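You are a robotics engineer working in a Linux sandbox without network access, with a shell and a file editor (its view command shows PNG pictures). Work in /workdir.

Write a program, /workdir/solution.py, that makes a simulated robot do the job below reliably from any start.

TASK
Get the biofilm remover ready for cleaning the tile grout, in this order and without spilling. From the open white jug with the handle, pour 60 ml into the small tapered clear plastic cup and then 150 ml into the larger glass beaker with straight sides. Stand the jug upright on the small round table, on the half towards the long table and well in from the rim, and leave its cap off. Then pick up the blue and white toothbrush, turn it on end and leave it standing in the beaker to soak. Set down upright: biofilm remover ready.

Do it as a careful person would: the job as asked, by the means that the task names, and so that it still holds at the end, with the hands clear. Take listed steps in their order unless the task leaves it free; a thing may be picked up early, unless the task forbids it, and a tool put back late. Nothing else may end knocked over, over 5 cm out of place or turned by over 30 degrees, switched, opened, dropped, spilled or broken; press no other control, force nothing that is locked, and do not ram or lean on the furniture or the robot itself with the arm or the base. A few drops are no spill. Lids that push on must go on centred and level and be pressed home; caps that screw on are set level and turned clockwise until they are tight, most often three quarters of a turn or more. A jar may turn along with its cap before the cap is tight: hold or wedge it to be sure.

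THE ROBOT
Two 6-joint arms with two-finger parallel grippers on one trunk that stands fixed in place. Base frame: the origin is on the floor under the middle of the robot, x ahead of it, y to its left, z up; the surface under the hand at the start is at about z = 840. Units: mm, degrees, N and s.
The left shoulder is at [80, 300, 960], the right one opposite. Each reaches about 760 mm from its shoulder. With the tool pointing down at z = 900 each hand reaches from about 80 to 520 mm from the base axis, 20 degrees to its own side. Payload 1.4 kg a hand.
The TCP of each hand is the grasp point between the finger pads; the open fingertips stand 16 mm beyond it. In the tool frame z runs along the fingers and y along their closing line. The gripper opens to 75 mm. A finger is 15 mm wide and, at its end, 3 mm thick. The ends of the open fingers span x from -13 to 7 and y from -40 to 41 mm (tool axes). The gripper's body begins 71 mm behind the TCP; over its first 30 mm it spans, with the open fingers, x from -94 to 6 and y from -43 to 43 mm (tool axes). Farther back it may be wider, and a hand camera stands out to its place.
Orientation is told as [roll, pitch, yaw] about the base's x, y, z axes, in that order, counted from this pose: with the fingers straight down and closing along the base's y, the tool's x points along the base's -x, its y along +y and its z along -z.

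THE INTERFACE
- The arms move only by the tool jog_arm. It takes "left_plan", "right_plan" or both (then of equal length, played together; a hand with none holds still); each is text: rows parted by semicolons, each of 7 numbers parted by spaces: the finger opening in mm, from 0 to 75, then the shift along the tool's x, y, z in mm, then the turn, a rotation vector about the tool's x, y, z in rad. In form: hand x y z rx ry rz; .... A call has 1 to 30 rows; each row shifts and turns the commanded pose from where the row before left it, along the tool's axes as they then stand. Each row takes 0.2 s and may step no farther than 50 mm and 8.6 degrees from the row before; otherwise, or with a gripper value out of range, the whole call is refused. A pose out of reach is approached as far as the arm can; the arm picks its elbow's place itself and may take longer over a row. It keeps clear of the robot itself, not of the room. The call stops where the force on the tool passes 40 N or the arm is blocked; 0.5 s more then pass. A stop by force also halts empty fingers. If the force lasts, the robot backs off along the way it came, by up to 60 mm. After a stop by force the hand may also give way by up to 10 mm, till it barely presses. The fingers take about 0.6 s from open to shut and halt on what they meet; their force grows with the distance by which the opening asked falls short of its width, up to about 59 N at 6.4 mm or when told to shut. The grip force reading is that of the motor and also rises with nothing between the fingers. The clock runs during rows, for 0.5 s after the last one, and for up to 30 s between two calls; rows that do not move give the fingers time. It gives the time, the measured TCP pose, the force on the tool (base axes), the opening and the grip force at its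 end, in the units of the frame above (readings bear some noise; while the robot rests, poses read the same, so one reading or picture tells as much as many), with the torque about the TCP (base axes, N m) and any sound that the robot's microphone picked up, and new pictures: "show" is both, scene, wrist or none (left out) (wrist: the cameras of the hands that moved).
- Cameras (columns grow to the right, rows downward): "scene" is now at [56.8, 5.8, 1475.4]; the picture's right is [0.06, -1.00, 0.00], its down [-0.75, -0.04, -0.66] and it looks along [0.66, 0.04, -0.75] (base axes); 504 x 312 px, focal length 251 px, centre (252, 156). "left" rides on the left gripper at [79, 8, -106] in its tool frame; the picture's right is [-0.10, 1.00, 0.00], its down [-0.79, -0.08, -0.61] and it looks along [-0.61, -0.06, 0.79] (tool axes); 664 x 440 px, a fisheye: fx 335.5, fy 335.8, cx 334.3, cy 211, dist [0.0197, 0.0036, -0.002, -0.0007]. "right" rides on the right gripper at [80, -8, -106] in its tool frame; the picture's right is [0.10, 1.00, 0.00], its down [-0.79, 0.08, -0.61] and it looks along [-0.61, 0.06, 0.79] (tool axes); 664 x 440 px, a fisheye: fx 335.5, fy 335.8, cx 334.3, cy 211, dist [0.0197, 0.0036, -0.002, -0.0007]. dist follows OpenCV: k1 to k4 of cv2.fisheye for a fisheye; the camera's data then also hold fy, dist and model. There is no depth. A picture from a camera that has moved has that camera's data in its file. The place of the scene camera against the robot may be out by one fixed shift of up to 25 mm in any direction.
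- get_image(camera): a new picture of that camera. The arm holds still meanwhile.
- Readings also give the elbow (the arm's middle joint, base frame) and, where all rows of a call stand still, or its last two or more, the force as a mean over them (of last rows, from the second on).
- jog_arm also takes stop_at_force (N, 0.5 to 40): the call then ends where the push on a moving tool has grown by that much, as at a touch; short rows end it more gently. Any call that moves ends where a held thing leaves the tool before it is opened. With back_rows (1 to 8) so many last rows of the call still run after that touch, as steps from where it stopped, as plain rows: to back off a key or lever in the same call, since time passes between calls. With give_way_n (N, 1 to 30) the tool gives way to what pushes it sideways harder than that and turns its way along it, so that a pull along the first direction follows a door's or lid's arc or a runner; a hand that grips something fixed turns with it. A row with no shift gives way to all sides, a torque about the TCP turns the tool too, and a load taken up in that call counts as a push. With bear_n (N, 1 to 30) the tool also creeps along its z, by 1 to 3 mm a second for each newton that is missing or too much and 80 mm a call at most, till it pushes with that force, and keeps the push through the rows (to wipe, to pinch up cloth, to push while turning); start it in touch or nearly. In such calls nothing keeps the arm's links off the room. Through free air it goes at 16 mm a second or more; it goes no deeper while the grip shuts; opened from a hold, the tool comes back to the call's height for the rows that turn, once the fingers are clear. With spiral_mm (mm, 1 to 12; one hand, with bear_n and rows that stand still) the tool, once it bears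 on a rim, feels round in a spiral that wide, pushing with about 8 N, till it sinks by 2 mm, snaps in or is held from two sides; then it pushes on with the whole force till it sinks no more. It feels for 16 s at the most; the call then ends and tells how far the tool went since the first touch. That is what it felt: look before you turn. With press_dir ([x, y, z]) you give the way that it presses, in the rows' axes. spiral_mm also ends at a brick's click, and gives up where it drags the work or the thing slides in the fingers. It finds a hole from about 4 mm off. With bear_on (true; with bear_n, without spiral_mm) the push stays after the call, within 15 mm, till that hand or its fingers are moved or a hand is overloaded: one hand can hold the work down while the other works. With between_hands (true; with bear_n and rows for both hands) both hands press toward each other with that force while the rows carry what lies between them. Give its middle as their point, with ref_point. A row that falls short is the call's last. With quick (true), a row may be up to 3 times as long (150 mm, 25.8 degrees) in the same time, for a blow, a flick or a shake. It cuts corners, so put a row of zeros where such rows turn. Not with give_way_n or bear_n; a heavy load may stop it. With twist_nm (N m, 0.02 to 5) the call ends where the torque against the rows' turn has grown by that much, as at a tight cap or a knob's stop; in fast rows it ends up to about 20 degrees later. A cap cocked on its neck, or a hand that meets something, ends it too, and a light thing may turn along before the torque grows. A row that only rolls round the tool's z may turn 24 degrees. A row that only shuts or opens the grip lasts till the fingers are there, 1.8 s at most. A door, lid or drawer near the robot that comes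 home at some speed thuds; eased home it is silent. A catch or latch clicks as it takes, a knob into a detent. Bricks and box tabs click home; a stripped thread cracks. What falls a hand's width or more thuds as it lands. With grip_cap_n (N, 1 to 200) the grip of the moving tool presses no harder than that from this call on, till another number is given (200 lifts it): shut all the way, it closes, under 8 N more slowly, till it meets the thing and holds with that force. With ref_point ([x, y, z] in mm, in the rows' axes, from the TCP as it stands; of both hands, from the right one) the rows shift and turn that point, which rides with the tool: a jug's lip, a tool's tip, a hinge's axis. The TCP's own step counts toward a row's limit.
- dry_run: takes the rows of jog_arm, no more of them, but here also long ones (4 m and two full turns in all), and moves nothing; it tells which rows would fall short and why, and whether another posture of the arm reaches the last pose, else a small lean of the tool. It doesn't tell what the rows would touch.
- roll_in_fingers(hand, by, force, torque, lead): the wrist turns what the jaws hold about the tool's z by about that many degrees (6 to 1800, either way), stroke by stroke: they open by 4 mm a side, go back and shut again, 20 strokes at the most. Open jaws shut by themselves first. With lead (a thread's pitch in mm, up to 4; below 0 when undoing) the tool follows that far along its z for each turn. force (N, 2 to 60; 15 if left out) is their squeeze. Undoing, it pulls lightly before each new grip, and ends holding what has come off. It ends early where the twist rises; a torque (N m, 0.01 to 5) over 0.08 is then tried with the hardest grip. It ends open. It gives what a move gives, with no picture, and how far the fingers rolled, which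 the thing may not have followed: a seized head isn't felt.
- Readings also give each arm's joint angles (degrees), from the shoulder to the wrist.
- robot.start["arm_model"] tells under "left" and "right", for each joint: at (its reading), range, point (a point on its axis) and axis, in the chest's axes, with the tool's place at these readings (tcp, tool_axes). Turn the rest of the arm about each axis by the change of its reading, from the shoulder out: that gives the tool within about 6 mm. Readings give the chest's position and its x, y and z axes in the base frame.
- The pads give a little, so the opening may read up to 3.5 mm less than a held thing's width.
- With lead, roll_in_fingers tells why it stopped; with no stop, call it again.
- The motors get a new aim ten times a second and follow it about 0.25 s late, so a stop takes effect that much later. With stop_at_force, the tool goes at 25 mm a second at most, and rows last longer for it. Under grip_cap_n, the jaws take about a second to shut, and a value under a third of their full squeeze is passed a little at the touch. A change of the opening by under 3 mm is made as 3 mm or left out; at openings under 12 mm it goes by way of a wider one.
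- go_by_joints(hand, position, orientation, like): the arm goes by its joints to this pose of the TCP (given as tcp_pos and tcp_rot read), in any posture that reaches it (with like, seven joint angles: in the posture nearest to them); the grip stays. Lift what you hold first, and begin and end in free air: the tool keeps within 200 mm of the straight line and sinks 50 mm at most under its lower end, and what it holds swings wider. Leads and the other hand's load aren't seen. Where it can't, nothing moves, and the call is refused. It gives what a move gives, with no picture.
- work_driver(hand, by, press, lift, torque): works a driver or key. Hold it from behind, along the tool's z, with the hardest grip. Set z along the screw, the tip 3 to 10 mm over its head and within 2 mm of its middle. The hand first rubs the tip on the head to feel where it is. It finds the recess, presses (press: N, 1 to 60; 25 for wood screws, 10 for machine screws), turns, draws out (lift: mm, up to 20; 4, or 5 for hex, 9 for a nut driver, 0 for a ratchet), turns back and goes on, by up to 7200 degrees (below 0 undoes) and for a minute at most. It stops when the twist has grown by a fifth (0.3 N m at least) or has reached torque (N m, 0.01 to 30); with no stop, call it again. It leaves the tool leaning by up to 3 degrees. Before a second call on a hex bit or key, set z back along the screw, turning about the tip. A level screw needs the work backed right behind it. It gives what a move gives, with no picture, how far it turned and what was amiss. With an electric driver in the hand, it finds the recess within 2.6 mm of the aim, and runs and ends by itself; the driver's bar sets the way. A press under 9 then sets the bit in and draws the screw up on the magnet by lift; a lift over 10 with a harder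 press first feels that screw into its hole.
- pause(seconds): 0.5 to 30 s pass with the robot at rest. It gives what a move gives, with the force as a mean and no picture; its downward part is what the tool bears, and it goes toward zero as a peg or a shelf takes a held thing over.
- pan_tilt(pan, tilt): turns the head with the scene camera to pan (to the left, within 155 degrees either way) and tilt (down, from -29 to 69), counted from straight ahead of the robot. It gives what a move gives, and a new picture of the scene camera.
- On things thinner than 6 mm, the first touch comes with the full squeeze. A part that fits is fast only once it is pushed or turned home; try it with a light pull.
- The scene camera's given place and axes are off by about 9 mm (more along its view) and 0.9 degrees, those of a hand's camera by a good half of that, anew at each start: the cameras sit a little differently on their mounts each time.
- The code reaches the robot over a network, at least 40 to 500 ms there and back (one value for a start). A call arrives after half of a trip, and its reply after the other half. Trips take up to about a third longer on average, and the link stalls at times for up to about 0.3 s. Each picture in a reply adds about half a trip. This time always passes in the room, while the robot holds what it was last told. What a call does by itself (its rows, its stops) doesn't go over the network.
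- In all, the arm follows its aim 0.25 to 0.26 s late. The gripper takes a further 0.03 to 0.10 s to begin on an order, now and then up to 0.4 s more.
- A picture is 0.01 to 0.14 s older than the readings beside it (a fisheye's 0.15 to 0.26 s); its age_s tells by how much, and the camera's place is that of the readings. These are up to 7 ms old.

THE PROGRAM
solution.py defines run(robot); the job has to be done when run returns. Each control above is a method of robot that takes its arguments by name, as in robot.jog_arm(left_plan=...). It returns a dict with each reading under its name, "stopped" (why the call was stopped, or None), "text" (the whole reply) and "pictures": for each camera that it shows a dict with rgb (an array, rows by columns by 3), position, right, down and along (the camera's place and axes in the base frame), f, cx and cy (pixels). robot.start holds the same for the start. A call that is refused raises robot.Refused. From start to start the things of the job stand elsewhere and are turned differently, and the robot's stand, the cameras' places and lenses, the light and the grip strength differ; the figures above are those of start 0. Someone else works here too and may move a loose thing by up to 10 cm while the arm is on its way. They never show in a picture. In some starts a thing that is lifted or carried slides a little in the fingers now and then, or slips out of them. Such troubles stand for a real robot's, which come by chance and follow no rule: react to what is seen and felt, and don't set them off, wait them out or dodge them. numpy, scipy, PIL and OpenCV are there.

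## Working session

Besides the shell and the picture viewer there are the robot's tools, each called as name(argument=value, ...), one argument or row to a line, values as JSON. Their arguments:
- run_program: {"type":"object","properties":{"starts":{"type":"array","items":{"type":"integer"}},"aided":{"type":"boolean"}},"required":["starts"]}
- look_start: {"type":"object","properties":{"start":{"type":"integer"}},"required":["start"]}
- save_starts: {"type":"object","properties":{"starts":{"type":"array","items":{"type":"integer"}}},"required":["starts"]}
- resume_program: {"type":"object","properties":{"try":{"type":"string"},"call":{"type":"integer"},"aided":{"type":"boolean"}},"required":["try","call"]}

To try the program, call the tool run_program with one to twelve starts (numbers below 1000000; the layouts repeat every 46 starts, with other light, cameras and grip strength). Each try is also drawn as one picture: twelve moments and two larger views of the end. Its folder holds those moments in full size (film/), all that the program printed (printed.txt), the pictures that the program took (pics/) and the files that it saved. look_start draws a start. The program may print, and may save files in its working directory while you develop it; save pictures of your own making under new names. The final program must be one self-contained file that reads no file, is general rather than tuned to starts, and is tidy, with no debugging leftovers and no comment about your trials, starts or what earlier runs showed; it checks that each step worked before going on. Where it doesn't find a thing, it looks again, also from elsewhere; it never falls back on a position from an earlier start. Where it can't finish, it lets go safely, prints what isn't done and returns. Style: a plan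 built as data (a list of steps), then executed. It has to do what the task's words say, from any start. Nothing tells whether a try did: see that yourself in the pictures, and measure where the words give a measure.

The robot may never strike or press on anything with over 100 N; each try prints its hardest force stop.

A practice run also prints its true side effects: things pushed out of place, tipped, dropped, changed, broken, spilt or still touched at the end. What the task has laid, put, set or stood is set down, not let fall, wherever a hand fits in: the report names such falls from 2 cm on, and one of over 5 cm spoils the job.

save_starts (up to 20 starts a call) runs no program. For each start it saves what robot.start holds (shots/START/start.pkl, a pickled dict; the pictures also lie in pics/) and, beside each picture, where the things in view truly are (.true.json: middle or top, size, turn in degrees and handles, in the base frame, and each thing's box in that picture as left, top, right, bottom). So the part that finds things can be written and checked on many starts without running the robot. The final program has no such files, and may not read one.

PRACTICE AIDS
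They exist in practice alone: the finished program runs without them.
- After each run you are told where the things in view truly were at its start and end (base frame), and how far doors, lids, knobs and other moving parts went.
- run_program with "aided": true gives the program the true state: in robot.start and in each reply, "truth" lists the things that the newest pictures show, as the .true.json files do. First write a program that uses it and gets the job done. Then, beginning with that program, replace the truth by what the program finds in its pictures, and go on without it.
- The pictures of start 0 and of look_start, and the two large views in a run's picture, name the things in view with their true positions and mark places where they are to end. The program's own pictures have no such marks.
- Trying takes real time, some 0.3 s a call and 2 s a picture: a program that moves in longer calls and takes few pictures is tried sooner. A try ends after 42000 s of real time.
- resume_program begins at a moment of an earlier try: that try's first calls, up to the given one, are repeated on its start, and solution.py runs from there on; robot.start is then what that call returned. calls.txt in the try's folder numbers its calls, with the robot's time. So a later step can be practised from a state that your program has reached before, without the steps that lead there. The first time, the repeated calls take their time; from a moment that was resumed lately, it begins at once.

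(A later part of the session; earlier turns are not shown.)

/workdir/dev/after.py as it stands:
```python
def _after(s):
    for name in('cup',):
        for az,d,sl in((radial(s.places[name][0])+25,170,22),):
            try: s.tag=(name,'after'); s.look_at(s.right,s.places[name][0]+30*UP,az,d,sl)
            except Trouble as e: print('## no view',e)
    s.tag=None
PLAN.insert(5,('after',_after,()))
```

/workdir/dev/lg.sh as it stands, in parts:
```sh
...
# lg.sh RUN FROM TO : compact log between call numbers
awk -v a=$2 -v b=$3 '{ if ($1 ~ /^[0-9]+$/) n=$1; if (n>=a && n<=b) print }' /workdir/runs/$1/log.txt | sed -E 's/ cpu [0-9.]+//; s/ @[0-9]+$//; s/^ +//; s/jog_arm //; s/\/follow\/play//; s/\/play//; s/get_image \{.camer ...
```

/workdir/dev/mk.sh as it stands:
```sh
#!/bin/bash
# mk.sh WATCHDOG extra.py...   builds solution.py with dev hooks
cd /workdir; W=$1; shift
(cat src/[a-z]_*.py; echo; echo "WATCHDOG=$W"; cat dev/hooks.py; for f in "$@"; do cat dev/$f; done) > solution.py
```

```bash
cd /workdir; for s in 19 26; do echo "=== $s"; grep -E '##|Stopped|ready' runs/026_start$s/log.txt | sed -E 's/ cpu [0-9.]+//; s/^ +\. [a-z_]+ //; s/  +/ /g' | cut -c1-150; done
```

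```text
=== 19
## survey () @0
## take_jug () @50
## pour ('cup', 60.0) @104
## WATCH cup az 120 dist 304 high 131 far redness [10.8 8. 0.7 1. 1. ] @120
## PLAN cup side 70 heading 0 lip z 93 onset 69.1 grip [-16. -0.9 126.5] @120
## LIP cup true lip-vessel [ 5.9 -1.5 181.5] believed-true [-1.9 -2.8 0.9] tilt 47.1 true 47.0 turn err [-0.7 -0.9 0.2] @146
## LIP cup true lip-vessel [ 4.5 7.2 175.7] believed-true [-3. -1.4 -0.3] tilt 43.5 true 42.9 turn err [-0.8 -0.4 0.9] @159
## LIP cup true lip-vessel [ 3.1 4. 141.9] believed-true [-2.3 -1.9 -0.8] tilt 58.5 true 58.0 turn err [-0.7 -0.4 -0.5] @222
## TIP 62.6 got 62.2 trip 0.31 true 61.7 lip ahead/aside/z [ 6.5 -0.3 131.4] @321
## READ t 69.15 tilt 62.2 best -2 (0.04) poured 0.0 [0 0] stream 0.0 onset 69.0 k 1.14 @352
## TIP 66.2 got 67.2 trip 0.31 true 66.2 lip ahead/aside/z [ 2.3 -4.1 96.6] @395
## READ t 70.62 tilt 67.2 best -2 (0.04) poured 0.0 [0 0] stream 0.0 onset 69.3 k 1.13 @424
## TIP 70.9 got 71.4 trip 0.31 true 70.9 lip ahead/aside/z [ 1.9 -3.8 86.4] @518
## READ t 72.05 tilt 71.4 best 24 (0.43) poured 2.3 [0 14] stream 8.8 onset 68.2 k 1.13 @553
## READ t 72.57 tilt 71.4 best 12 (0.77) poured 10.2 [4 15] stream 11.6 onset 67.6 k 1.12 @588
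## READ t 73.08 tilt 71.4 best 12 (0.80) poured 13.1 [8 18] stream 8.8 onset 67.9 k 1.10 @619
## TIP 72.5 got 73.0 trip 0.31 true 72.2 lip ahead/aside/z [ 2.9 -3.2 86.5] @723
## READ t 74.25 tilt 73.0 best 28 (0.70) poured 27.6 [22 32] stream 17.9 onset 67.8 k 1.10 @760
## READ t 74.76 tilt 73.0 best 31 (0.75) poured 33.4 [29 38] stream 14.7 onset 67.8 k 1.08 @789
## READ t 75.29 tilt 73.0 best 34 (0.82) poured 37.7 [33 43] stream 12.2 onset 68.0 k 1.05 @816
## READ t 75.83 tilt 73.0 best 33 (0.72) poured 40.4 [35 46] stream 10.2 onset 68.1 k 1.05 @846
## READ t 76.34 tilt 73.0 best 35 (0.71) poured 40.4 [36 49] stream 8.5 onset 68.3 k 1.06 @878
## READ t 76.86 tilt 73.0 best 36 (0.51) poured 41.0 [36 51] stream 7.3 onset 68.5 k 1.06 @912
## READ t 77.40 tilt 73.0 best 51 (0.65) poured 48.8 [43 54] stream 7.0 onset 68.4 k 1.07 @940
## TIP 63.0 got 63.5 trip 0.31 true 62.9 lip ahead/aside/z [ 6.8 -2.5 115.7] @1089
## READ t 79.08 tilt 63.5 best 31 (0.63) poured 48.6 [42 55] stream 0.0 onset 68.6 k 1.09 @1174
## READ t 79.96 tilt 63.5 best 32 (0.71) poured 44.0 [31 50] stream 0.0 onset 69.0 k 1.08 @1223
## READ t 80.79 tilt 63.5 best 32 (0.74) poured 32.7 [30 46] stream 0.0 onset 69.5 k 1.05 @1251
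## TIP 67.5 got 66.7 trip 0.31 true 66.2 lip ahead/aside/z [ 3.7 -3.9 116.1] @1289
## READ t 81.84 tilt 66.7 best 31 (0.66) poured 32.2 [30 37] stream 0.0 onset 69.6 k 1.04 @1314
## TIP 70.7 got 70.3 trip 0.31 true 69.7 lip ahead/aside/z [ 2.3 -6.4 98.7] @1361
## READ t 83.22 tilt 70.3 best 31 (0.71) poured 31.9 [30 35] stream 0.0 onset 69.6 k 1.03 @1383
## TIP 74.3 got 74.4 trip 0.31 true 74.1 lip ahead/aside/z [ 1.2 -5.6 93. ] @1443
## READ t 84.73 tilt 74.4 best 33 (0.73) poured 34.8 [32 38] stream 11.6 onset 69.6 k 1.03 @1465
## READ t 85.26 tilt 74.4 best 33 (0.71) poured 39.5 [36 43] stream 10.0 onset 69.6 k 0.97 @1487
## READ t 85.76 tilt 74.4 best 33 (0.52) poured 43.1 [39 50] stream 8.9 onset 69.5 k 0.96 @1505
## READ t 86.30 tilt 74.4 best 63 (0.67) poured 54.1 [44 63] stream 8.8 onset 69.6 k 1.09 @1527
## TIP 64.4 got 64.9 trip 0.31 true 64.2 lip ahead/aside/z [ 4.4 -3.3 111.9] @1596
## READ t 87.88 tilt 64.9 best 65 (0.52) poured 64.6 [57 69] stream 0.0 onset 69.5 k 1.13 @1655
## READ t 88.74 tilt 64.9 best 66 (0.57) poured 65.4 [62 69] stream 0.0 onset 69.4 k 1.12 @1694
## READ t 89.58 tilt 64.9 best 32 (0.72) poured 65.2 [61 69] stream 0.0 onset 69.3 k 1.11 @1731
## pour ('beaker', 150.0) @1813
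## WATCH beaker az 111 dist 208 high 103 far redness [32. 30.8 31.6 26.6 28.1] @1832
## PLAN beaker side 90 heading 23 lip z 116 onset 78.4 grip [-16.2 -1.2 123.4] @1832
## LIP beaker true lip-vessel [ 7.6 2.1 241.6] believed-true [ 0.6 -4. 2.4] tilt 44.8 true 43.3 turn err [-0.9 -2. -0.5] @1867
## LIP beaker true lip-vessel [ -1.4 5.5 227.6] believed-true [ 0.6 -6.5 0.4] tilt 45.4 true 43.0 turn err [-1.5 -2.5 -0.7] @1877
## LIP beaker true lip-vessel [ -2.4 7.9 123.5] believed-true [ 1.6 -4.2 -0.1] tilt 68.3 true 66.2 turn err [-1.2 -2.7 -0.4] @1885
## TIP 72.4 got 72.6 trip 0.31 true 71.2 lip ahead/aside/z [ 10.9 1.6 118.1] @1903
## READ t 121.24 tilt 72.6 best 251 (0.01) poured 0.0 [0 0] stream 0.0 onset 78.5 k 1.14 @1905
## TIP 76.6 got 76.7 trip 0.31 true 75.2 lip ahead/aside/z [ 10.3 1.6 116.6] @1925
## READ t 122.74 tilt 76.7 best 272 (0.01) poured 0.0 [0 0] stream 0.0 onset 78.9 k 1.13 @1944
## TIP 80.7 got 80.7 trip 0.31 true 79.1 lip ahead/aside/z [ 10.3 1.3 114.4] @1988
## READ t 124.15 tilt 80.7 best 279 (0.66) poured 6.4 [1 15] stream 18.0 onset 76.2 k 1.21 @2011
## READ t 124.66 tilt 80.7 best 277 (0.78) poured 14.9 [4 32] stream 15.4 onset 76.2 k 1.20 @2031
## TIP 82.3 got 82.7 trip 0.31 true 81.1 lip ahead/aside/z [ 9.2 1.6 114.5] @2090
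## READ t 125.94 tilt 82.7 best 51 (0.66) poured 48.6 [30 59] stream 30.9 onset 75.5 k 1.26 @2110
## READ t 126.48 tilt 82.7 best 24 (0.79) poured 29.3 [17 65] stream 15.9 onset 77.2 k 1.11 @2126
## TIP 84.4 got 84.5 trip 0.31 true 83.0 lip ahead/aside/z [ 8.8 1.1 116.7] @2173
## READ t 127.74 tilt 84.5 best 60 (0.56) poured 55.9 [42 74] stream 25.4 onset 77.1 k 1.12 @2191
## READ t 128.27 tilt 84.5 best 67 (0.68) poured 66.7 [59 75] stream 21.1 onset 77.2 k 1.11 @2209
## TIP 85.9 got 85.8 trip 0.31 true 84.0 lip ahead/aside/z [ 8.5 0. 126.1] @2258
## READ t 129.53 tilt 85.8 best 291 (0.81) poured 93.2 [86 101] stream 25.1 onset 77.2 k 1.12 @2282
## READ t 130.07 tilt 85.8 best 291 (0.84) poured 104.7 [98 111] stream 21.0 onset 77.1 k 1.11 @2304
## READ t 130.60 tilt 85.8 best 291 (0.02) poured 111.6 [105 118] stream 17.4 onset 77.0 k 1.11 @2326
## READ t 131.10 tilt 85.8 best 291 (0.01) poured 116.7 [110 125] stream 14.9 onset 77.0 k 1.11 @2349
## READ t 131.60 tilt 85.8 best 0 (0.01) poured 121.8 [114 130] stream 13.0 onset 77.0 k 1.12 @2371
## READ t 132.13 tilt 85.8 best 291 (0.01) poured 131.0 [123 430] stream 11.7 onset 76.4 k 1.25 @2397
## TIP 75.8 got 76.3 trip 0.31 true 74.2 lip ahead/aside/z [ 8.1 -0.3 143.2] @2510
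## READ t 134.00 tilt 76.3 best 0 (0.01) poured 144.3 [132 438] stream 0.0 onset 75.5 k 1.29 @2557
## READ t 134.82 tilt 76.3 best 0 (0.01) poured 361.3 [138 449] stream 0.0 onset 72.6 k 1.56 @2581
## READ t 135.65 tilt 76.3 best 0 (0.01) poured 348.9 [138 438] stream 0.0 onset 72.6 k 1.51 @2605
## stand_jug () @2662
## _after () @2725
## take_brush () @2731
## soak_brush () @2850
## WATCH beaker az 128 dist 233 high 168 far redness [ 3.5 2.6 0.4 2.5 12. ] @2870
## park () @2918
Biofilm remover ready: about 65 ml in the cup, 349 ml in the beaker. @2930
## END @2930
=== 26
## survey () @0
## take_jug () @45
## pour ('cup', 60.0) @188
## WATCH cup az 124 dist 341 high 174 far redness [21.7 23.2 18.7 15.1 6. ] @205
## PLAN cup side 80 heading -6 lip z 136 onset 72.9 grip [-16.4 3.3 136.5] @205
## LIP cup true lip-vessel [ 7.2 1.2 181.2] believed-true [ 1.8 -1.9 4.2] tilt 44.9 true 47.2 turn err [ 1.8 -1.9 -1.7] @252
## LIP cup true lip-vessel [ -0.5 4.9 150.1] believed-true [ 2.3 -0.5 4.5] tilt 45.7 true 48.0 turn err [ 2. -1.7 -1.6] @260
## LIP cup true lip-vessel [ -3.2 2.9 154.6] believed-true [2.2 0.1 6.1] tilt 62.7 true 64.3 turn err [ 1.1 -2.3 -1.7] @339
## TIP 66.8 got 66.3 trip 0.33 true 68.2 lip ahead/aside/z [ 3.1 2.9 143.7] @491
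## READ t 119.40 tilt 66.3 best -1 (0.04) poured 0.0 [0 0] stream 0.0 onset 72.8 k 1.14 @528
## TIP 70.3 got 70.3 trip 0.33 true 71.9 lip ahead/aside/z [ 1.8 2.4 137.3] @600
## READ t 120.89 tilt 70.3 best 0 (0.04) poured 0.0 [0 0] stream 0.0 onset 73.1 k 1.13 @634
## TIP 74.3 got 74.9 trip 0.33 true 76.1 lip ahead/aside/z [ 1.1 4. 128.8] @739
## READ t 122.38 tilt 74.9 best 73 (0.70) poured 2.2 [0 11] stream 8.4 onset 71.8 k 1.14 @785
## READ t 122.95 tilt 74.9 best 34 (0.73) poured 20.1 [4 37] stream 19.3 onset 70.1 k 1.26 @822
## READ t 123.50 tilt 74.9 best 41 (0.67) poured 41.1 [25 47] stream 19.7 onset 69.4 k 1.36 @857
## TIP 64.9 got 65.2 trip 0.33 true 67.2 lip ahead/aside/z [ 4.7 3.6 144.5] @962
## READ t 125.45 tilt 65.2 best 48 (0.71) poured 51.2 [44 58] stream 0.0 onset 69.5 k 1.38 @1048
## READ t 126.35 tilt 65.2 best 48 (0.72) poured 50.0 [45 54] stream 0.0 onset 69.5 k 1.36 @1105
## READ t 127.23 tilt 65.2 best 48 (0.69) poured 49.3 [46 52] stream 0.0 onset 69.5 k 1.33 @1156
## TIP 69.2 got 68.3 trip 0.33 true 70.1 lip ahead/aside/z [ 1.9 2.6 146.3] @1244
## READ t 128.37 tilt 68.3 best 48 (0.74) poured 49.2 [46 52] stream 0.0 onset 69.5 k 1.30 @1274
## TIP 72.3 got 72.7 trip 0.33 true 74.2 lip ahead/aside/z [ 1.1 1.7 134.4] @1330
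## READ t 129.87 tilt 72.7 best 52 (0.79) poured 50.3 [47 53] stream 2.3 onset 69.5 k 1.29 @1364
## TIP 73.7 got 73.7 trip 0.33 true 75.0 lip ahead/aside/z [ 1.4 2.5 133.3] @1432
## TIP 63.7 got 63.9 trip 0.33 true 66.0 lip ahead/aside/z [ 3.4 2.6 144.2] @1503
## READ t 133.34 tilt 63.9 best 57 (0.64) poured 58.3 [54 62] stream 0.0 onset 69.6 k 1.43 @1555
## READ t 134.20 tilt 63.9 best 56 (0.70) poured 57.4 [54 61] stream 0.0 onset 69.7 k 1.46 @1595
## READ t 135.06 tilt 63.9 best 55 (0.73) poured 56.5 [53 60] stream 0.0 onset 70.0 k 1.53 @1636
## pour ('beaker', 150.0) @1712
## WATCH beaker az 106 dist 232 high 148 far redness [31.4 28.8 21.3 21.2 27.3] @1730
## PLAN beaker side 90 heading 21 lip z 116 onset 78.4 grip [-17.3 2.9 139.2] @1730
## LIP beaker true lip-vessel [ -1.9 -0.8 188.2] believed-true [ 9.9 11.2 11.8] tilt 44.4 true 45.3 turn err [ 1.1 -0.3 -1.3] @1775
## LIP beaker true lip-vessel [-12.1 -7.3 164.1] believed-true [9. 8.1 5.2] tilt 44.3 true 45.2 turn err [ 1.2 -0.6 -1.6] @1787
## TROUBLE the jug is not seen over the beaker @1834
## WATCH beaker az 105 dist 243 high 142 far redness [34.3 35. 31.5 30. 25.5] @2120
## PLAN beaker side 90 heading 31 lip z 116 onset 78.4 grip [ -8.1 3.7 130. ] @2120
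## LIP beaker true lip-vessel [ 4.9 9. 207.6] believed-true [ -4.2 -11.2 19.3] tilt 44.2 true 42.0 turn err [-1.2 -2.2 -1.6] @2145
## LIP beaker true lip-vessel [ 6.7 8. 154.3] believed-true [ 1.4 -3.8 21.6] tilt 42.7 true 42.0 turn err [-0.4 -0.6 -0.8] @2152
## LIP beaker true lip-vessel [ 0.3 2.6 117.3] believed-true [ 0.9 -0.2 18.9] tilt 66.0 true 65.2 turn err [-0.3 -1.3 -2.5] @2174
## TIP 70.2 got 70.1 trip 0.33 true 69.2 lip ahead/aside/z [ -1.8 -0.5 113.4] @2190
## READ t 271.59 tilt 70.1 best 270 (0.01) poured 0.0 [0 0] stream 0.0 onset 76.3 k 1.14 @2192
## TIP 74.1 got 74.3 trip 0.33 true 74.2 lip ahead/aside/z [ -0.8 0.9 106.3] @2203
## READ t 273.09 tilt 74.3 best 291 (0.01) poured 0.0 [0 0] stream 0.0 onset 76.6 k 1.13 @2217
## TIP 78.3 got 78.3 trip 0.33 true 78.2 lip ahead/aside/z [ -1.3 1.4 103.1] @2242
## READ t 274.59 tilt 78.3 best 230 (0.70) poured 3.9 [1 13] stream 11.5 onset 74.6 k 1.17 @2257
## READ t 275.13 tilt 78.3 best 232 (0.71) poured 7.3 [3 16] stream 7.8 onset 75.0 k 1.12 @2274
## TIP 80.8 got 81.0 trip 0.33 true 80.2 lip ahead/aside/z [ -1.4 1.2 103.8] @2327
## READ t 276.48 tilt 81.0 best 230 (0.71) poured 22.6 [13 34] stream 22.5 onset 75.1 k 1.10 @2348
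## READ t 277.03 tilt 81.0 best 27 (0.78) poured 29.5 [21 39] stream 17.4 onset 75.3 k 1.08 @2369
## TIP 82.7 got 83.0 trip 0.33 true 82.2 lip ahead/aside/z [ -1.6 1.2 101.2] @2430
## READ t 278.39 tilt 83.0 best 232 (0.68) poured 63.0 [48 74] stream 28.6 onset 75.2 k 1.12 @2455
## READ t 278.92 tilt 83.0 best 72 (0.68) poured 74.6 [66 83] stream 23.5 onset 75.1 k 1.11 @2481
## READ t 279.47 tilt 83.0 best 232 (0.69) poured 90.6 [83 99] stream 20.4 onset 75.1 k 1.15 @2507
## READ t 280.04 tilt 83.0 best 232 (0.71) poured 99.4 [92 107] stream 17.0 onset 75.1 k 1.14 @2530
## READ t 280.59 tilt 83.0 best 106 (0.72) poured 107.1 [101 113] stream 14.5 onset 75.0 k 1.15 @2553
## READ t 281.14 tilt 83.0 best 113 (0.71) poured 114.0 [108 120] stream 12.6 onset 75.1 k 1.15 @2587
## READ t 281.70 tilt 83.0 best 234 (0.69) poured 121.1 [116 126] stream 11.1 onset 75.0 k 1.15 @2609
## READ t 282.25 tilt 83.0 best 232 (0.70) poured 126.3 [121 131] stream 9.8 onset 75.1 k 1.16 @2631
## READ t 282.77 tilt 83.0 best 232 (0.70) poured 129.8 [125 135] stream 8.7 onset 75.2 k 1.18 @2652
## READ t 283.34 tilt 83.0 best 232 (0.70) poured 134.5 [130 140] stream 7.8 onset 75.1 k 1.17 @2674
## READ t 283.88 tilt 83.0 best 232 (0.68) poured 139.1 [134 145] stream 7.1 onset 75.0 k 1.17 @2698
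## TIP 73.0 got 74.1 trip 0.33 true 73.3 lip ahead/aside/z [ -0.5 1.6 108.2] @2786
## READ t 285.17 tilt 74.1 best 230 (0.47) poured 143.2 [137 238] stream 0.0 onset 74.7 k 1.17 @2836
## READ t 286.03 tilt 74.1 best 291 (0.37) poured 230.3 [140 239] stream 0.0 onset 73.7 k 1.38 @2864
## READ t 286.87 tilt 74.1 best 291 (0.64) poured 232.4 [143 239] stream 0.0 onset 73.4 k 1.41 @2878
## stand_jug () @2920
## _after () @2968
## take_brush () @2974
## DROPPED @3017
## soak_brush () @3091
## WATCH beaker az 128 dist 238 high 140 far redness [12.2 7.8 4.1 7.6 32. ] @3105
## park () @3155
Biofilm remover ready: about 57 ml in the cup, 232 ml in the beaker. @3169
## END @3169
```

```bash
cd /workdir && wc -l src/*.py && ls runs | tail -8 && cat dev/lg.sh dev/mk.sh
```

```text
  149 src/a_kin.py
  108 src/b_geo.py
  210 src/c_vis.py
  361 src/d_things.py
  103 src/d_x_gauge.py
  374 src/e_plan.py
  145 src/f_arm.py
  602 src/g_job.py
 2052 total
025_start31
025_start8
026_start1
026_start12
026_start19
026_start26
026_start5
026_start8
#!/bin/bash
# lg.sh RUN FROM TO : compact log between call numbers
awk -v a=$2 -v b=$3 '{ if ($1 ~ /^[0-9]+$/) n=$1; if (n>=a && n<=b) print }' /workdir/runs/$1/log.txt | sed -E 's/ cpu [0-9.]+//; s/ @[0-9]+$//; s/^ +//; s/jog_arm //; s/\/follow\/play//; s/\/play//; s/get_image \{.camera.: .([a-z]+).\}/IMG \1/; s/ F \[[^]]*\]//; s/\[ +/[/g; s/  +/ /g; s/level_by_planks/planks/' | grep -v "^load err" | cut -c1-${4:-150}
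#!/bin/bash
# mk.sh WATCHDOG extra.py...   builds solution.py with dev hooks
cd /workdir; W=$1; shift
(cat src/[a-z]_*.py; echo; echo "WATCHDOG=$W"; cat dev/hooks.py; for f in "$@"; do cat dev/$f; done) > solution.py
```

```bash
cd /workdir && cat src/g_job.py
```

```text
# ---------------------------------------------------------------- the job

class Dose:
    """A pour that is timed by the gauge. Pictures tell no time, so the robot's clock is reckoned on between moves."""

    def __init__(self, job, pour, gauge):
        self.job, self.pour, self.gauge, self.before = job, pour, gauge, job.poured[pour.name]
        self.trip = self.epoch = 0.0
        job.right.wait(0.5)
        self.set_clock()
        gauge.zero([job.left.picture() for _ in range(3)])
        job.right.wait(0.5)
        self.trip = max(0.04, (job.right.time - 0.5 - self.now()) / 5.5)
        self.set_clock()
        self.flow = Flow(pour.onset + job.late - self.before / pour.ml_a_degree, pour.ml_a_degree, self.before,
                         self.now(), job.stance(pour.side).tilt)

    def set_clock(self):
        self.epoch = self.job.right.time + self.trip / 2 - time.process_time()

    def now(self):
        return self.epoch + time.process_time()

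    def sleep(self, seconds):
        time.sleep(max(seconds, 0.0))
        self.epoch += max(seconds, 0.0)

    def onset(self):
        return self.flow.likely(self.flow.onset) + self.before / self.pour.ml_a_degree

    def tip(self, tilt):
        self.job.bring(self.pour.at(tilt))
        self.set_clock()
        self.flow.tipped(self.job.right.time, self.job.stance(self.pour.side).tilt)

    def read(self, after):
        self.sleep(after)
        asked, view = self.now(), self.job.left.picture()
        self.epoch += 1.5 * self.trip
        self.flow.weigh(asked + self.trip / 2 - view.age, *self.gauge.read(view, self.before))
        self.job.poured[self.pour.name] = self.flow.likely(self.flow.poured)

    def run(self, amount):
        """Tips the jug until it runs well, watches the level rise and tips it back in time."""
        flow, trip, looks = self.flow, self.trip, 2
        for _ in range(50):
            poured, stream = flow.forecast(self.now() + trip / 2 + 0.35)
            short, wait = amount - poured, max(0.0, 0.3 - 1.5 * trip if looks else 0.45 - trip)
            if short < max(stream * (wait + 1.5 * trip + 0.2), 0.02 * amount):
                self.sleep(min(short / max(stream, 1.0), 2.0))
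                break
            wanted = np.clip(short / (1.6 + 2 * trip), 6.0, 6.0 + amount / 7.5)
            tilt = min(flow.tilt_for(wanted, self.now() + 1.0), flow.tilt + 4, self.pour.onset + 16)
            if looks > (stream > 5) and tilt > flow.tilt + 0.9 and short > stream * (1.6 + 3 * trip):
                self.tip(tilt)
                looks = 0
            else:
                self.read(wait)
                looks += 1
        self.tip(flow.tilt - 10)
        for after in (0.8, 0.3, 0.3):
            self.read(after)


class Job:
    """The steps of the job, and what is known of the table and the things on it."""

    def __init__(self, robot):
        self.robot = robot
        self.left, self.right = Arm(robot, 'left'), Arm(robot, 'right')
        self.table, self.places = None, {}
        self.load, self.last_seen, self.side, self.brush_grip = None, None, 90.0, None
        self.poured, self.late = {'cup': 0.0, 'beaker': 0.0}, 0.0

    # ------------------------------------------------------------ moving about and looking

    def posts(self, *without):
        posts = [post for name, pose in self.places.items() if name not in without for post in posts_of(name, pose)]
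        if self.table is not None:
            posts += [(*place(self.table, [LONG_TABLE_EDGE + 230, y, 0])[:2], 160, 175) for y in range(500, 1200, 100)]
        return posts

    def travel(self, arm, goal, carried=np.zeros((0, 3))):
        busy = (self.right if arm is self.left else self.left).cloud()
        if arm is self.left and self.load:
            busy = np.vstack([busy, place(self.load.pose, JUG_CLOUD)])
        if not arm.follow(plan_travel(arm.hand, arm.pose, goal, self.posts(), busy, carried)):
            raise Trouble('the %s arm met something on its way' % arm.hand)

    def look(self, arm):
        """A view from a hand, set right by the planks and the known things, whose places it brings up to date."""
        view = arm.picture()
        flat = level_by_planks(view, self.table, arm.doubt)
        shift, value = match(view, self.places, 40.0)
        if value > 0.6:
            view.pose = shifted(view.pose, shift)
        arm.learn(view)
        if flat and value > 0.6:
            arm.doubt = 2.2
            for name in [name for name in self.places if in_sight(view, name, self.places) > 0.6]:
                pose, value = nudge(view, THINGS[name], self.places[name], 6.0)
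                if value > THINGS[name].sure:
                    self.places[name] = blend(self.places[name], pose, 0.6)
        if arm is self.right:
            self.shift_map(-arm.offset * [1, 1, 0], view)
        return view

    def shift_map(self, by, view):
        """Keeps the places in the terms of the right arm, which does the work."""
        self.table, view.pose = shifted(self.table, by), shifted(view.pose, by)
        self.places = {name: shifted(pose, by) for name, pose in self.places.items()}
        for arm in (self.left, self.right):
            arm.offset = arm.offset + by

    def look_at(self, arm, target, azimuth, distance, slope):
        arm.opening = WIDE_OPEN
        self.travel(arm, plan_look(arm.hand, target, azimuth, distance, slope, self.posts()))
        return self.look(arm)

    def find(self, name, views, radius=None):
        """Searches pictures for a thing, all over the small table or so far round its last place."""
        thing, old = THINGS[name], self.places.get(name)
        spots = place(self.table, block((-OVAL[0], OVAL[0]), (-OVAL[1], OVAL[1]), (0, 0), thing.step)[::2])
        taken = [(x, y, 0.85 * r + 0.7 * thing.posts[0][1], 1) for x, y, r, high in self.posts(name) if high > 30]
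        spots = spots[(inside(self.table, spots) > -15) & ~within(spots + UP / 2, taken)]
        headings = [0] if thing.round else np.arange(0, 360, 12)
        if radius:
            spots = np.vstack([spots[np.linalg.norm(spots - old[0], axis=1) < radius], old[0]])
            headings = [0] if thing.round else heading_of(old) + np.arange(-48, 49, 12)
        pose = search(views, thing, spots, headings, thing.step)[0]
        value = max(likeness(view, thing, pose[0][None], pose[1][None], 1.0, True)[0] for view in views)
        if radius:
            near, near_value = nudge(views[-1], thing, old, 5.0)
            if near_value > max(thing.sure, value * (0.8 if isinstance(thing, Vessel) else 1.0)):
                pose, value = near, near_value
        if value > thing.sure:
            self.places[name] = pose
        return value > thing.sure

    def see(self, name, azimuth, distance, slope):
        """Finds a thing again with the right hand's camera; from other sides, then from afar, if need be."""
        target = self.places[name][0] + THINGS[name].posts[0][2] / 2.5 * UP
        for aside, farther, radius in ((0, 0, 125), (-30, 70, 160), (25, 70, None)):
            if self.find(name, [self.look_at(self.right, target, azimuth + aside, distance + farther, slope)], radius):
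                return
        self.survey()

    def survey(self):
        """Finds the small table and the things on it."""
        for arm in (self.left, self.right):
            arm.opening = WIDE_OPEN
            if self.table is None:
                arm.follow([shifted(arm.pose, [-50, 0, 130])])
            self.travel(arm, PARK[arm.hand])
        for pan, tilt in ((-12, 42), (-24, 47), (2, 36)):
            scene = View(self.robot.pan_tilt(pan=pan, tilt=tilt)['pictures']['scene'])
            table, value = find_table(scene)
            if value > 0.55:
                break
        else:
            raise Trouble('the small table was not found')
        self.table, self.places, views = table, {}, []
        for name in ('pail', 'jug', 'brush', 'cap'):
            self.find(name, [scene])
        for arm, x, y, azimuth in SURVEY:
            arm = getattr(self, arm)
            views.append(self.look_at(arm, place(self.table, [x, y, 40]), azimuth, 370, 36))
            if len(views) > 1:
                self.travel(arm, PARK[arm.hand])
                scene.pose = shifted(scene.pose, match(scene, self.places, 40.0)[0])
                missing = [name for name in THINGS if name not in self.places and not self.find(name, views + [scene])]
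                if set(missing) <= {'cap'}:
                    return
        raise Trouble('the %s was not found' % missing[0])

    def close_look(self, point):
        """Sets the right arm's pose right against a point of the jug before it; False if the jug is not there."""
        arm, known = self.right, self.places['jug']
        seen, value = locate(arm.picture(), THINGS['jug'], known, np.array(point), 12.0, (2.0, 2.0, 1.5))
        miss = place(seen, point) - place(known, point)
        if value < 0.4 or np.linalg.norm(miss) > 45 or abs(miss @ arm.pose[1][:, 1]) > 24:
            return False
        arm.correct(compose(compose(known, invert(seen)), arm.pose))
        return True

    # ------------------------------------------------------------ the jug

    def choose_grips(self):
        """The grips on the jug from which both vessels are poured into well, the best first."""
        costs = []
        for grip in BODY_GRIPS:
            plans = [plan_pours(Site(self.places, grip), name, self.places[name][0]) for name in ('cup', 'beaker')]
            costs.append(sum(weight * (plan[0][0] if plan else 1000) for weight, plan in zip((1, 0.5), plans))
                         - 1.2 * grip[0][0] + 0.3 * grip[0][2])
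        return [BODY_GRIPS[k] for k in np.argsort(costs) if costs[k] < min(costs) + 8]

    def see_jug(self):
        jug = self.places['jug']
        self.see('jug', radial(jug[0]) + np.clip(wrap(heading_of(jug) - radial(jug[0])), -30, 30), 310, 29)

    def twist_jug(self, body):
        """Takes the standing jug by its neck and turns it on the table."""
        arm = self.right
        grip, way = plan_twist(self.places['jug'], body, self.posts('jug'), self.table)
        pose = compose(self.places['jug'], grip)
        arm.opening = NECK_OPENING
        self.travel(arm, backed(pose, 50))
        arm.settle(backed(pose, 50))
        if not self.close_look(NECK):
            return
        arm.shift([pose])
        arm.settle(pose)
        arm.grip(0, grip_cap_n=200)
        if 25 < arm.width < 42:
            held = compose(invert(self.places['jug']), arm.pose)
            arm.follow([shifted(compose(jug, held), -3 * UP) for jug in way[1:]], 12)
            self.places['jug'] = flat_on_table(compose(arm.pose, invert(held)))
            arm.follow([arm.pose])
        arm.grip(NECK_OPENING + 6)
        arm.follow([backed(arm.pose, 50)], 15)

    def grasp_jug(self, grip):
        arm, (far, near, goal) = self.right, approach(self.places['jug'], grip)
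        self.travel(arm, far)
        for pose in (far, near):
            arm.shift([pose])
            arm.settle(pose)
            if not self.close_look([-63.5, 0, 115]):
                return False
        arm.settle(near, 1.5)
        arm.shift([goal])
        arm.grip(0, grip_cap_n=200)
        self.load = Load(arm, grip)
        if not (56 < arm.width < 66 and self.see_load() and self.load.grip[0][0] > grip[0][0] - 9):
            self.leave_jug()
        return self.load is not None

    def see_load(self, view=None):
        """Looks how the jug sits in the hand; False if it cannot be told or has slid too far."""
        load, view, jug = self.load, view or self.right.picture(fingers=False), THINGS['jug']
        seen, value = locate(view, jug, load.pose, load.grip[0], (7, 3, 8), (1.5, 4, 0.5))
        if value < 0.85 * load.clear:
            wider = locate(view, jug, load.pose, load.grip[0], (14, 4, 20), (2, 10, 0.5))
            seen, value = max((seen, value), wider, key=lambda one: one[1])
        if value < 0.45:
            return False
        load.grip, load.clear = compose(invert(seen), self.right.pose), value
        return load.grip[0][0] > -36 and load.grip[0][2] < 152

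    def leave_jug(self):
        arm = self.right
        arm.grip(WIDE_OPEN)
        back = -unit(arm.pose[1][:, 2] * [1, 1, 0])
        start, self.load = shifted(arm.pose, arm.command[0] - arm.read[0]), None
        arm.follow([shifted(start, 80 * back + 4 * UP), shifted(start, 105 * back + 30 * UP)], 15)

    def take_jug(self):
        if self.load:
            return
        grips = None
        for _ in range(9):
            self.see_jug()
            grips = grips or self.choose_grips()
            grip = next((grip for grip in grips if can_take(self.places['jug'], grip, self.posts('jug'))), None)
            if grip is None:
                self.twist_jug(grips[0])
            elif self.grasp_jug(grip):
                self.carry([upright(shifted(self.places.pop('jug'), 38 * UP), 90)])
                return
        raise Trouble('the jug could not be picked up')

    def carry(self, way, wary=True):
        for stance in way:
            self.bring(stance)
            if not self.see_load() and wary:
                raise Trouble('the jug does not sit well in the hand')

    def bring(self, stance):
        self.last_seen = self.load.pose
        if not self.load.move(stance.pose()):
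            raise Trouble('the jug met something on its way')

    def stance(self, side):
        """The held jug's stance, taken as tipping to a side."""
        lip, rot = place(self.load.pose, lip_on_jug(side)), self.load.pose[1]
        axis = rot @ towards(side + 90)
        return Stance(lip, wrap(bearing(axis) - 90 - side), side, math.degrees(math.acos(min(1.0, rot[2, 2]))))

    def straighten(self, stance):
        """Draws the tilted jug back from a vessel and brings it upright."""
        site, ahead, goals = Site(self.places, self.load.grip), radial(stance.lip), [beside(stance)]
        for back in (130, 180, 80, 230):
            for swing in (0, -12, 12):
                lip = ARM_BASE['right'] + rz(swing) @ (stance.lip - back * towards(ahead) - ARM_BASE['right'])
                goals.append(Stance(lip, 0.5 * (stance.heading + ahead), stance.side, 0.0))
        for goal in goals:
            way = site.carry(stance, goal)
            if way:
                return self.carry(way, False)
        raise Trouble('there is no way back from the pour')

    def way_to(self, site, stance):
        """Stances that take the jug to a tilted one, upright for as long as there is room."""
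        start = self.stance(stance.side)
        legs = [site.carry(start, beside(stance)), site.carry(beside(stance), stance)]
        if all(legs):
            return legs[0][:-1] + [max(legs[0][-1], legs[1][0], key=lambda s: s.lip[2])] + legs[1][1:]
        return site.carry(start, stance)

    def watch(self, name, busy):
        """Brings the left hand to where it sees into a vessel, clear of the busy points, and sets it right by that."""
        arm, vessel = self.left, THINGS[name]
        for _ in range(3):
            before = self.places[name][0]
            self.travel(arm, plan_watch(posts_of(name, self.places[name])[0], busy, self.posts()))
            view = self.look(arm)
            if self.find(name, [view], 125):
                known = self.places[name]
                seen = locate(view, vessel, known, vessel.height / 2 * UP, 3.0, 0.5)[0]
                view.pose = compose(compose(known, invert(seen)), view.pose)
                arm.correct(compose(view.pose, invert(view.mount)))
                return Gauge(view, vessel, known)
            if not self.find(name, [self.look_at(arm, before + 30 * UP, -45, 340, 36)]):
                break
        raise Trouble('the %s was not found again' % name)

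    def prepare(self, name):
        """Plans a pour and the way to it, and sets the left hand to watch it."""
        for _ in range(3):
            site, vessel = Site(self.places, self.load.grip), self.places[name][0]
            plans = ((pour, self.way_to(site, pour.poised())) for _, pour in plan_pours(site, name, vessel)[:20])
            pour, way = next((plan for plan in plans if plan[1]), (None, None))
            if pour is None:
                raise Trouble('there is no way to pour into the ' + name)
            gauge = self.watch(name, np.vstack([np.vstack([place(stance.pose(), JUG_CLOUD),
                                                           arm_cloud('right', compose(stance.pose(), site.grip))])
                                                for stance in pour.stances() + way]))
            moved = self.places[name][0] - vessel
            if np.linalg.norm(moved) < 12:
                site = Site(self.places, self.load.grip)
                return Pour(site, name, pour.spot + moved, pour.heading, pour.side), way, gauge
        raise Trouble('the %s does not stay in its place' % name)

    def sight_lip(self, pour, gauge, stance, doubt):
        """Takes the jug to a stance, and corrects its pose by where both hands' cameras see it against the vessel.

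        Returns False if the vessel has left its place.
        """
        self.bring(stance)
        arm, vessel, known, sightings = self.right, THINGS[pour.name], self.places[pour.name], []
        own, watch = arm.picture(fingers=False), self.left.picture()
        if not self.see_load(own):
            raise Trouble('the jug does not sit well in the hand')
        if gauge.is_gone(watch):
            self.find(pour.name, [watch], 125)
            return False
        jug, lip, middle = self.load.pose, lip_on_jug(pour.side), 0.7 * vessel.height * UP
        seen, value = locate(watch, THINGS['jug'], jug, lip, doubt, 2.0)
        if value > 0.38:
            sightings.append((place(seen, lip) - place(jug, lip), place(jug, lip) - watch.pose[0], 2.0, 10.0))
        rot = blend(jug, seen, 0.6 * (value > 0.38))[1]
        own.cover('right', arm.width)
        own.blind(own.project(place(jug, JUG_BODY)))
        seen, value = locate(own, vessel, known, middle, doubt, 1.0)
        if value > 0.25 and Glimpse(own, vessel, seen).share > 0.3:
            sightings.append((place(known, middle) - place(seen, middle), place(known, middle) - own.pose[0], 3.5, 20.0))
        if not sightings:
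            raise Trouble('the jug is not seen over the ' + pour.name)
        arm.correct(compose((place(jug, lip) + fuse(sightings, doubt) - rot @ lip, rot), self.load.grip))
        return True

    def dose(self, pour, gauge, amount):
        """Pours into a vessel, and tops up if that leaves it short."""
        dose = Dose(self, pour, gauge)
        for _ in range(3):
            dose.run(amount)
            if self.poured[pour.name] > 0.93 * amount:
                break
        self.late = 0.7 * (dose.onset() - pour.onset)

    def pour(self, name, amount):
        for _ in range(3):
            if self.poured[name] > 0.85 * amount:
                return
            self.take_jug()
            pour, way, gauge = self.prepare(name)
            self.side = pour.side
            self.carry(way[:-1])
            aims = (way[-1], 12.0), (pour.poised(), 6.0), (pour.at(pour.onset + self.late - 10), 5.0)
            if all(self.sight_lip(pour, gauge, stance, doubt) for stance, doubt in aims):
                self.dose(pour, gauge, amount)
            self.carry([pour.poised()], False)
            self.straighten(pour.poised())
        if self.poured[name] < 0.85 * amount:
            raise Trouble('too little has run into the ' + name)

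    def stand_jug(self):
        for _ in range(3):
            self.take_jug()
            self.travel(self.left, PARK['left'])
            load, site = self.load, Site(self.places, self.load.grip)
            spots = zip(range(12), plan_stand(load.grip, self.posts(), self.table, self.places['brush']))
            plans = ((jug, site.carry(self.stance(90), upright(jug, 90))) for _, jug in spots)
            jug, way = next((plan for plan in plans if plan[1]), (None, None))
            if jug is None:
                raise Trouble('there is no place to stand the jug')
            self.carry(way, False)
            self.set_down(jug)
            self.see_jug()
            foot = self.places['jug'][0]
            if place(invert(self.table), foot)[0] > -45 and inside(self.table, foot) > 75:
                return
        raise Trouble('the jug does not stand where it should')

    def set_down(self, jug):
        load = self.load
        for high, borne in ((30, 1.0), (12, 1.0), (-8, 1.0), (-3, 0.5), (0, 0.0)):
            self.last_seen = load.pose
            load.move(shifted(jug, high * UP), borne)
        self.right.jump(self.right.read)
        self.places['jug'] = flat_on_table(load.pose)
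        self.leave_jug()

    # ------------------------------------------------------------ the toothbrush

    def grasp_brush(self, grip):
        arm = self.right
        arm.opening = BRUSH_OPENING
        above = shifted(compose(self.places['brush'], grip), 45 * UP)
        self.travel(arm, above)
        arm.settle(above)
        expected = self.places['brush'][0]
        if not self.find('brush', [arm.picture()], 40) or np.linalg.norm(self.places['brush'][0] - expected) > 28:
            return False
        pose = compose(self.places['brush'], grip)
        arm.shift([shifted(pose, 12 * UP)])
        arm.settle(shifted(pose, 12 * UP))
        arm.shift([shifted(pose, -14 * UP)], 6)
        arm.grip(0, grip_cap_n=25)
        held = compose(invert(self.places['brush']), arm.pose)
        self.brush_grip = (np.array([held[0][0], grip[0][1], grip[0][2]]), grip[1])
        away = 12 * unit((pose[0] - self.places['beaker'][0]) * [1, 1, 0])
        arm.follow([shifted(pose, 10 * UP + away / 2), shifted(pose, 45 * UP + away)], 12)
        if 7 < arm.width < 22:
            del self.places['brush']
            return True
        self.brush_grip = None
        arm.grip(BRUSH_OPENING)
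        return False

    def lay_brush(self):
        arm, grip = self.right, self.brush_grip
        brush = plan_relay(grip, self.posts(), self.table)
        pose = compose(brush, grip)
        self.travel(arm, shifted(pose, 45 * UP), place(invert(grip), BRUSH_CLOUD))
        arm.follow([shifted(pose, -8 * UP)], 8)
        self.places['brush'], self.brush_grip = brush, None
        arm.grip(BRUSH_OPENING)
        arm.follow([shifted(pose, 50 * UP)], 12)

    def take_brush(self):
        if self.brush_grip is not None:
            return
        for _ in range(6):
            self.see('brush', radial(self.places['brush'][0]), 260, 48)
            brush, posts = self.places['brush'], self.posts('brush')
            grip = first_grip(brush, UPENDING_GRIPS, posts, 8)
            if grip is not None:
                if self.grasp_brush(grip):
                    return
            else:
                grip = first_grip(brush, MOVING_GRIPS, posts, 10)
                if grip is None:
                    raise Trouble('the toothbrush is out of reach')
                if self.grasp_brush(grip):
                    self.lay_brush()
        raise Trouble('the toothbrush could not be picked up')

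    def sight_brush(self):
        """Corrects the right arm's pose by how far to the side the left hand's camera sees the toothbrush's head."""
        view, brush = self.left.picture(), compose(self.right.pose, invert(self.brush_grip))
        seen, value = locate(view, THINGS['brush'], brush, self.brush_grip[0], 12.0, 3.0)
        if value > 0.4:
            tip = place(brush, BRUSH_TIP) - view.pose[0]
            aside, sight = unit(np.cross(UP, tip)), place(seen, BRUSH_TIP) - view.pose[0]
            self.right.offset = self.right.offset + aside * (unit(sight) @ aside) * np.linalg.norm(tip)

    def brush_stands(self):
        """Whether the left hand's camera sees the toothbrush's blue grip over the beaker."""
        view, beaker = self.left.picture(), self.places['beaker'][0]
        poses = [head_down(beaker - out * towards(azimuth) + 3 * UP, azimuth, lean)
                 for azimuth in range(0, 360, 6) for out, lean in ((28, 32), (14, 25), (0, 18))]
        grips = np.array([place(pose, block((-70, -30), (0, 0), (4, 4), 5)[::4]) for pose in poses])
        return lookup(blur(view.field('blue'), 2.5), view.project(grips)).mean(1).max() > 0.3

    def soak_brush(self):
        self.take_brush()
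        arm, grip, beaker = self.right, self.brush_grip, self.places['beaker'][0]
        azimuth = plan_dip(beaker, grip, self.posts())

        def at(high, lean=0.0):
            return compose(head_down(self.places['beaker'][0] + high * UP, azimuth, lean), grip)

        busy = np.vstack([arm_cloud('right', shifted(at(high), -back * towards(azimuth)))
                          for high in (0, 120) for back in (0, 80)])
        self.watch('beaker', busy)
        self.travel(arm, shifted(at(135), -50 * towards(azimuth)), place(invert(grip), BRUSH_CLOUD))
        arm.follow([at(122)], 15)
        for high in (122, 116):
            arm.settle(at(high))
            self.sight_brush()
        if not 7 < arm.width < 22:
            raise Dropped()
        arm.settle(at(116))
        arm.shift([at(50)])
        arm.settle(at(50))
        arm.shift([at(8), at(-6, 8)], 8)
        self.brush_grip = None
        arm.grip(BRUSH_OPENING + 12)
        arm.follow([shifted(at(10, 4), -70 * towards(azimuth))], 12)
        if not self.brush_stands():
            raise Trouble('the toothbrush does not stand in the beaker')

    # ------------------------------------------------------------ the end, and setbacks

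    def park(self):
        for arm in (self.right, self.left):
            self.travel(arm, PARK[arm.hand])

    def let_go(self):
        """Takes the hand away from what has slipped out of it."""
        arm = self.right
        arm.wait(1.0)
        arm.command = arm.read
        if self.load:
            self.places['jug'] = (on_table(place(self.last_seen, JUG_MASS_CENTRE)), rz(heading_of(self.last_seen)))
            arm.grip(WIDE_OPEN)
            arm.follow([shifted(arm.pose, 20 * UP - 100 * unit(arm.pose[1][:, 2] * [1, 1, 0]))], 15)
        self.load, self.brush_grip = None, None

    def put_down(self):
        """Sets down whatever the right hand holds: in a free place, or else where it is."""
        try:
            if self.load:
                if self.stance(self.side).tilt > 15:
                    self.straighten(self.stance(self.side))
                self.stand_jug()
            elif self.brush_grip is not None:
                self.lay_brush()
        except Dropped:
            self.let_go()
        except Trouble:
            if self.load:
                self.set_down(beside(self.stance(self.side)).pose())

    def attempt(self, step, arguments):
        """Does a step; after a slip or other trouble it frees the hand, looks over the table and tries again."""
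        troubles = 0
        for retry in range(6):
            try:
                if retry:
                    self.survey()
                return step(self, *arguments)
            except Dropped:
                self.let_go()
            except Trouble:
                troubles += 1
                self.put_down()
                if troubles > 2:
                    raise
        raise Trouble('things keep slipping from the hand')


# Views of the small table: the hand, the point of the table that it looks at and the azimuth it looks along.
SURVEY = [('left', 60, 110, -60), ('left', 60, 110, -25), ('right', 0, 0, 25), ('left', 0, 0, -45), ('right', 0, 0, 55)]

PLAN = [
    ('look over the table', Job.survey, ()),
    ('pick up the jug', Job.take_jug, ()),
    ('pour 60 ml into the cup', Job.pour, ('cup', 60.0)),
    ('pour 150 ml into the beaker', Job.pour, ('beaker', 150.0)),
    ('stand the jug on the small table', Job.stand_jug, ()),
    ('pick up the toothbrush', Job.take_brush, ()),
    ('stand the toothbrush in the beaker', Job.soak_brush, ()),
    ('take the hands clear', Job.park, ()),
]


def run(robot):
    job = Job(robot)
    for index, (words, step, arguments) in enumerate(PLAN):
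        try:
            job.attempt(step, arguments)
        except (Trouble, Dropped, robot.Refused) as trouble:
            print('Stopped: %s. Not done: %s.' % (trouble, '; '.join(words for words, _, _ in PLAN[index:])))
            with contextlib.suppress(Trouble, Dropped, robot.Refused):
                job.put_down()
                job.park()
            return
    print('Biofilm remover ready: about %(cup).0f ml in the cup, %(beaker).0f ml in the beaker.' % job.poured)
```

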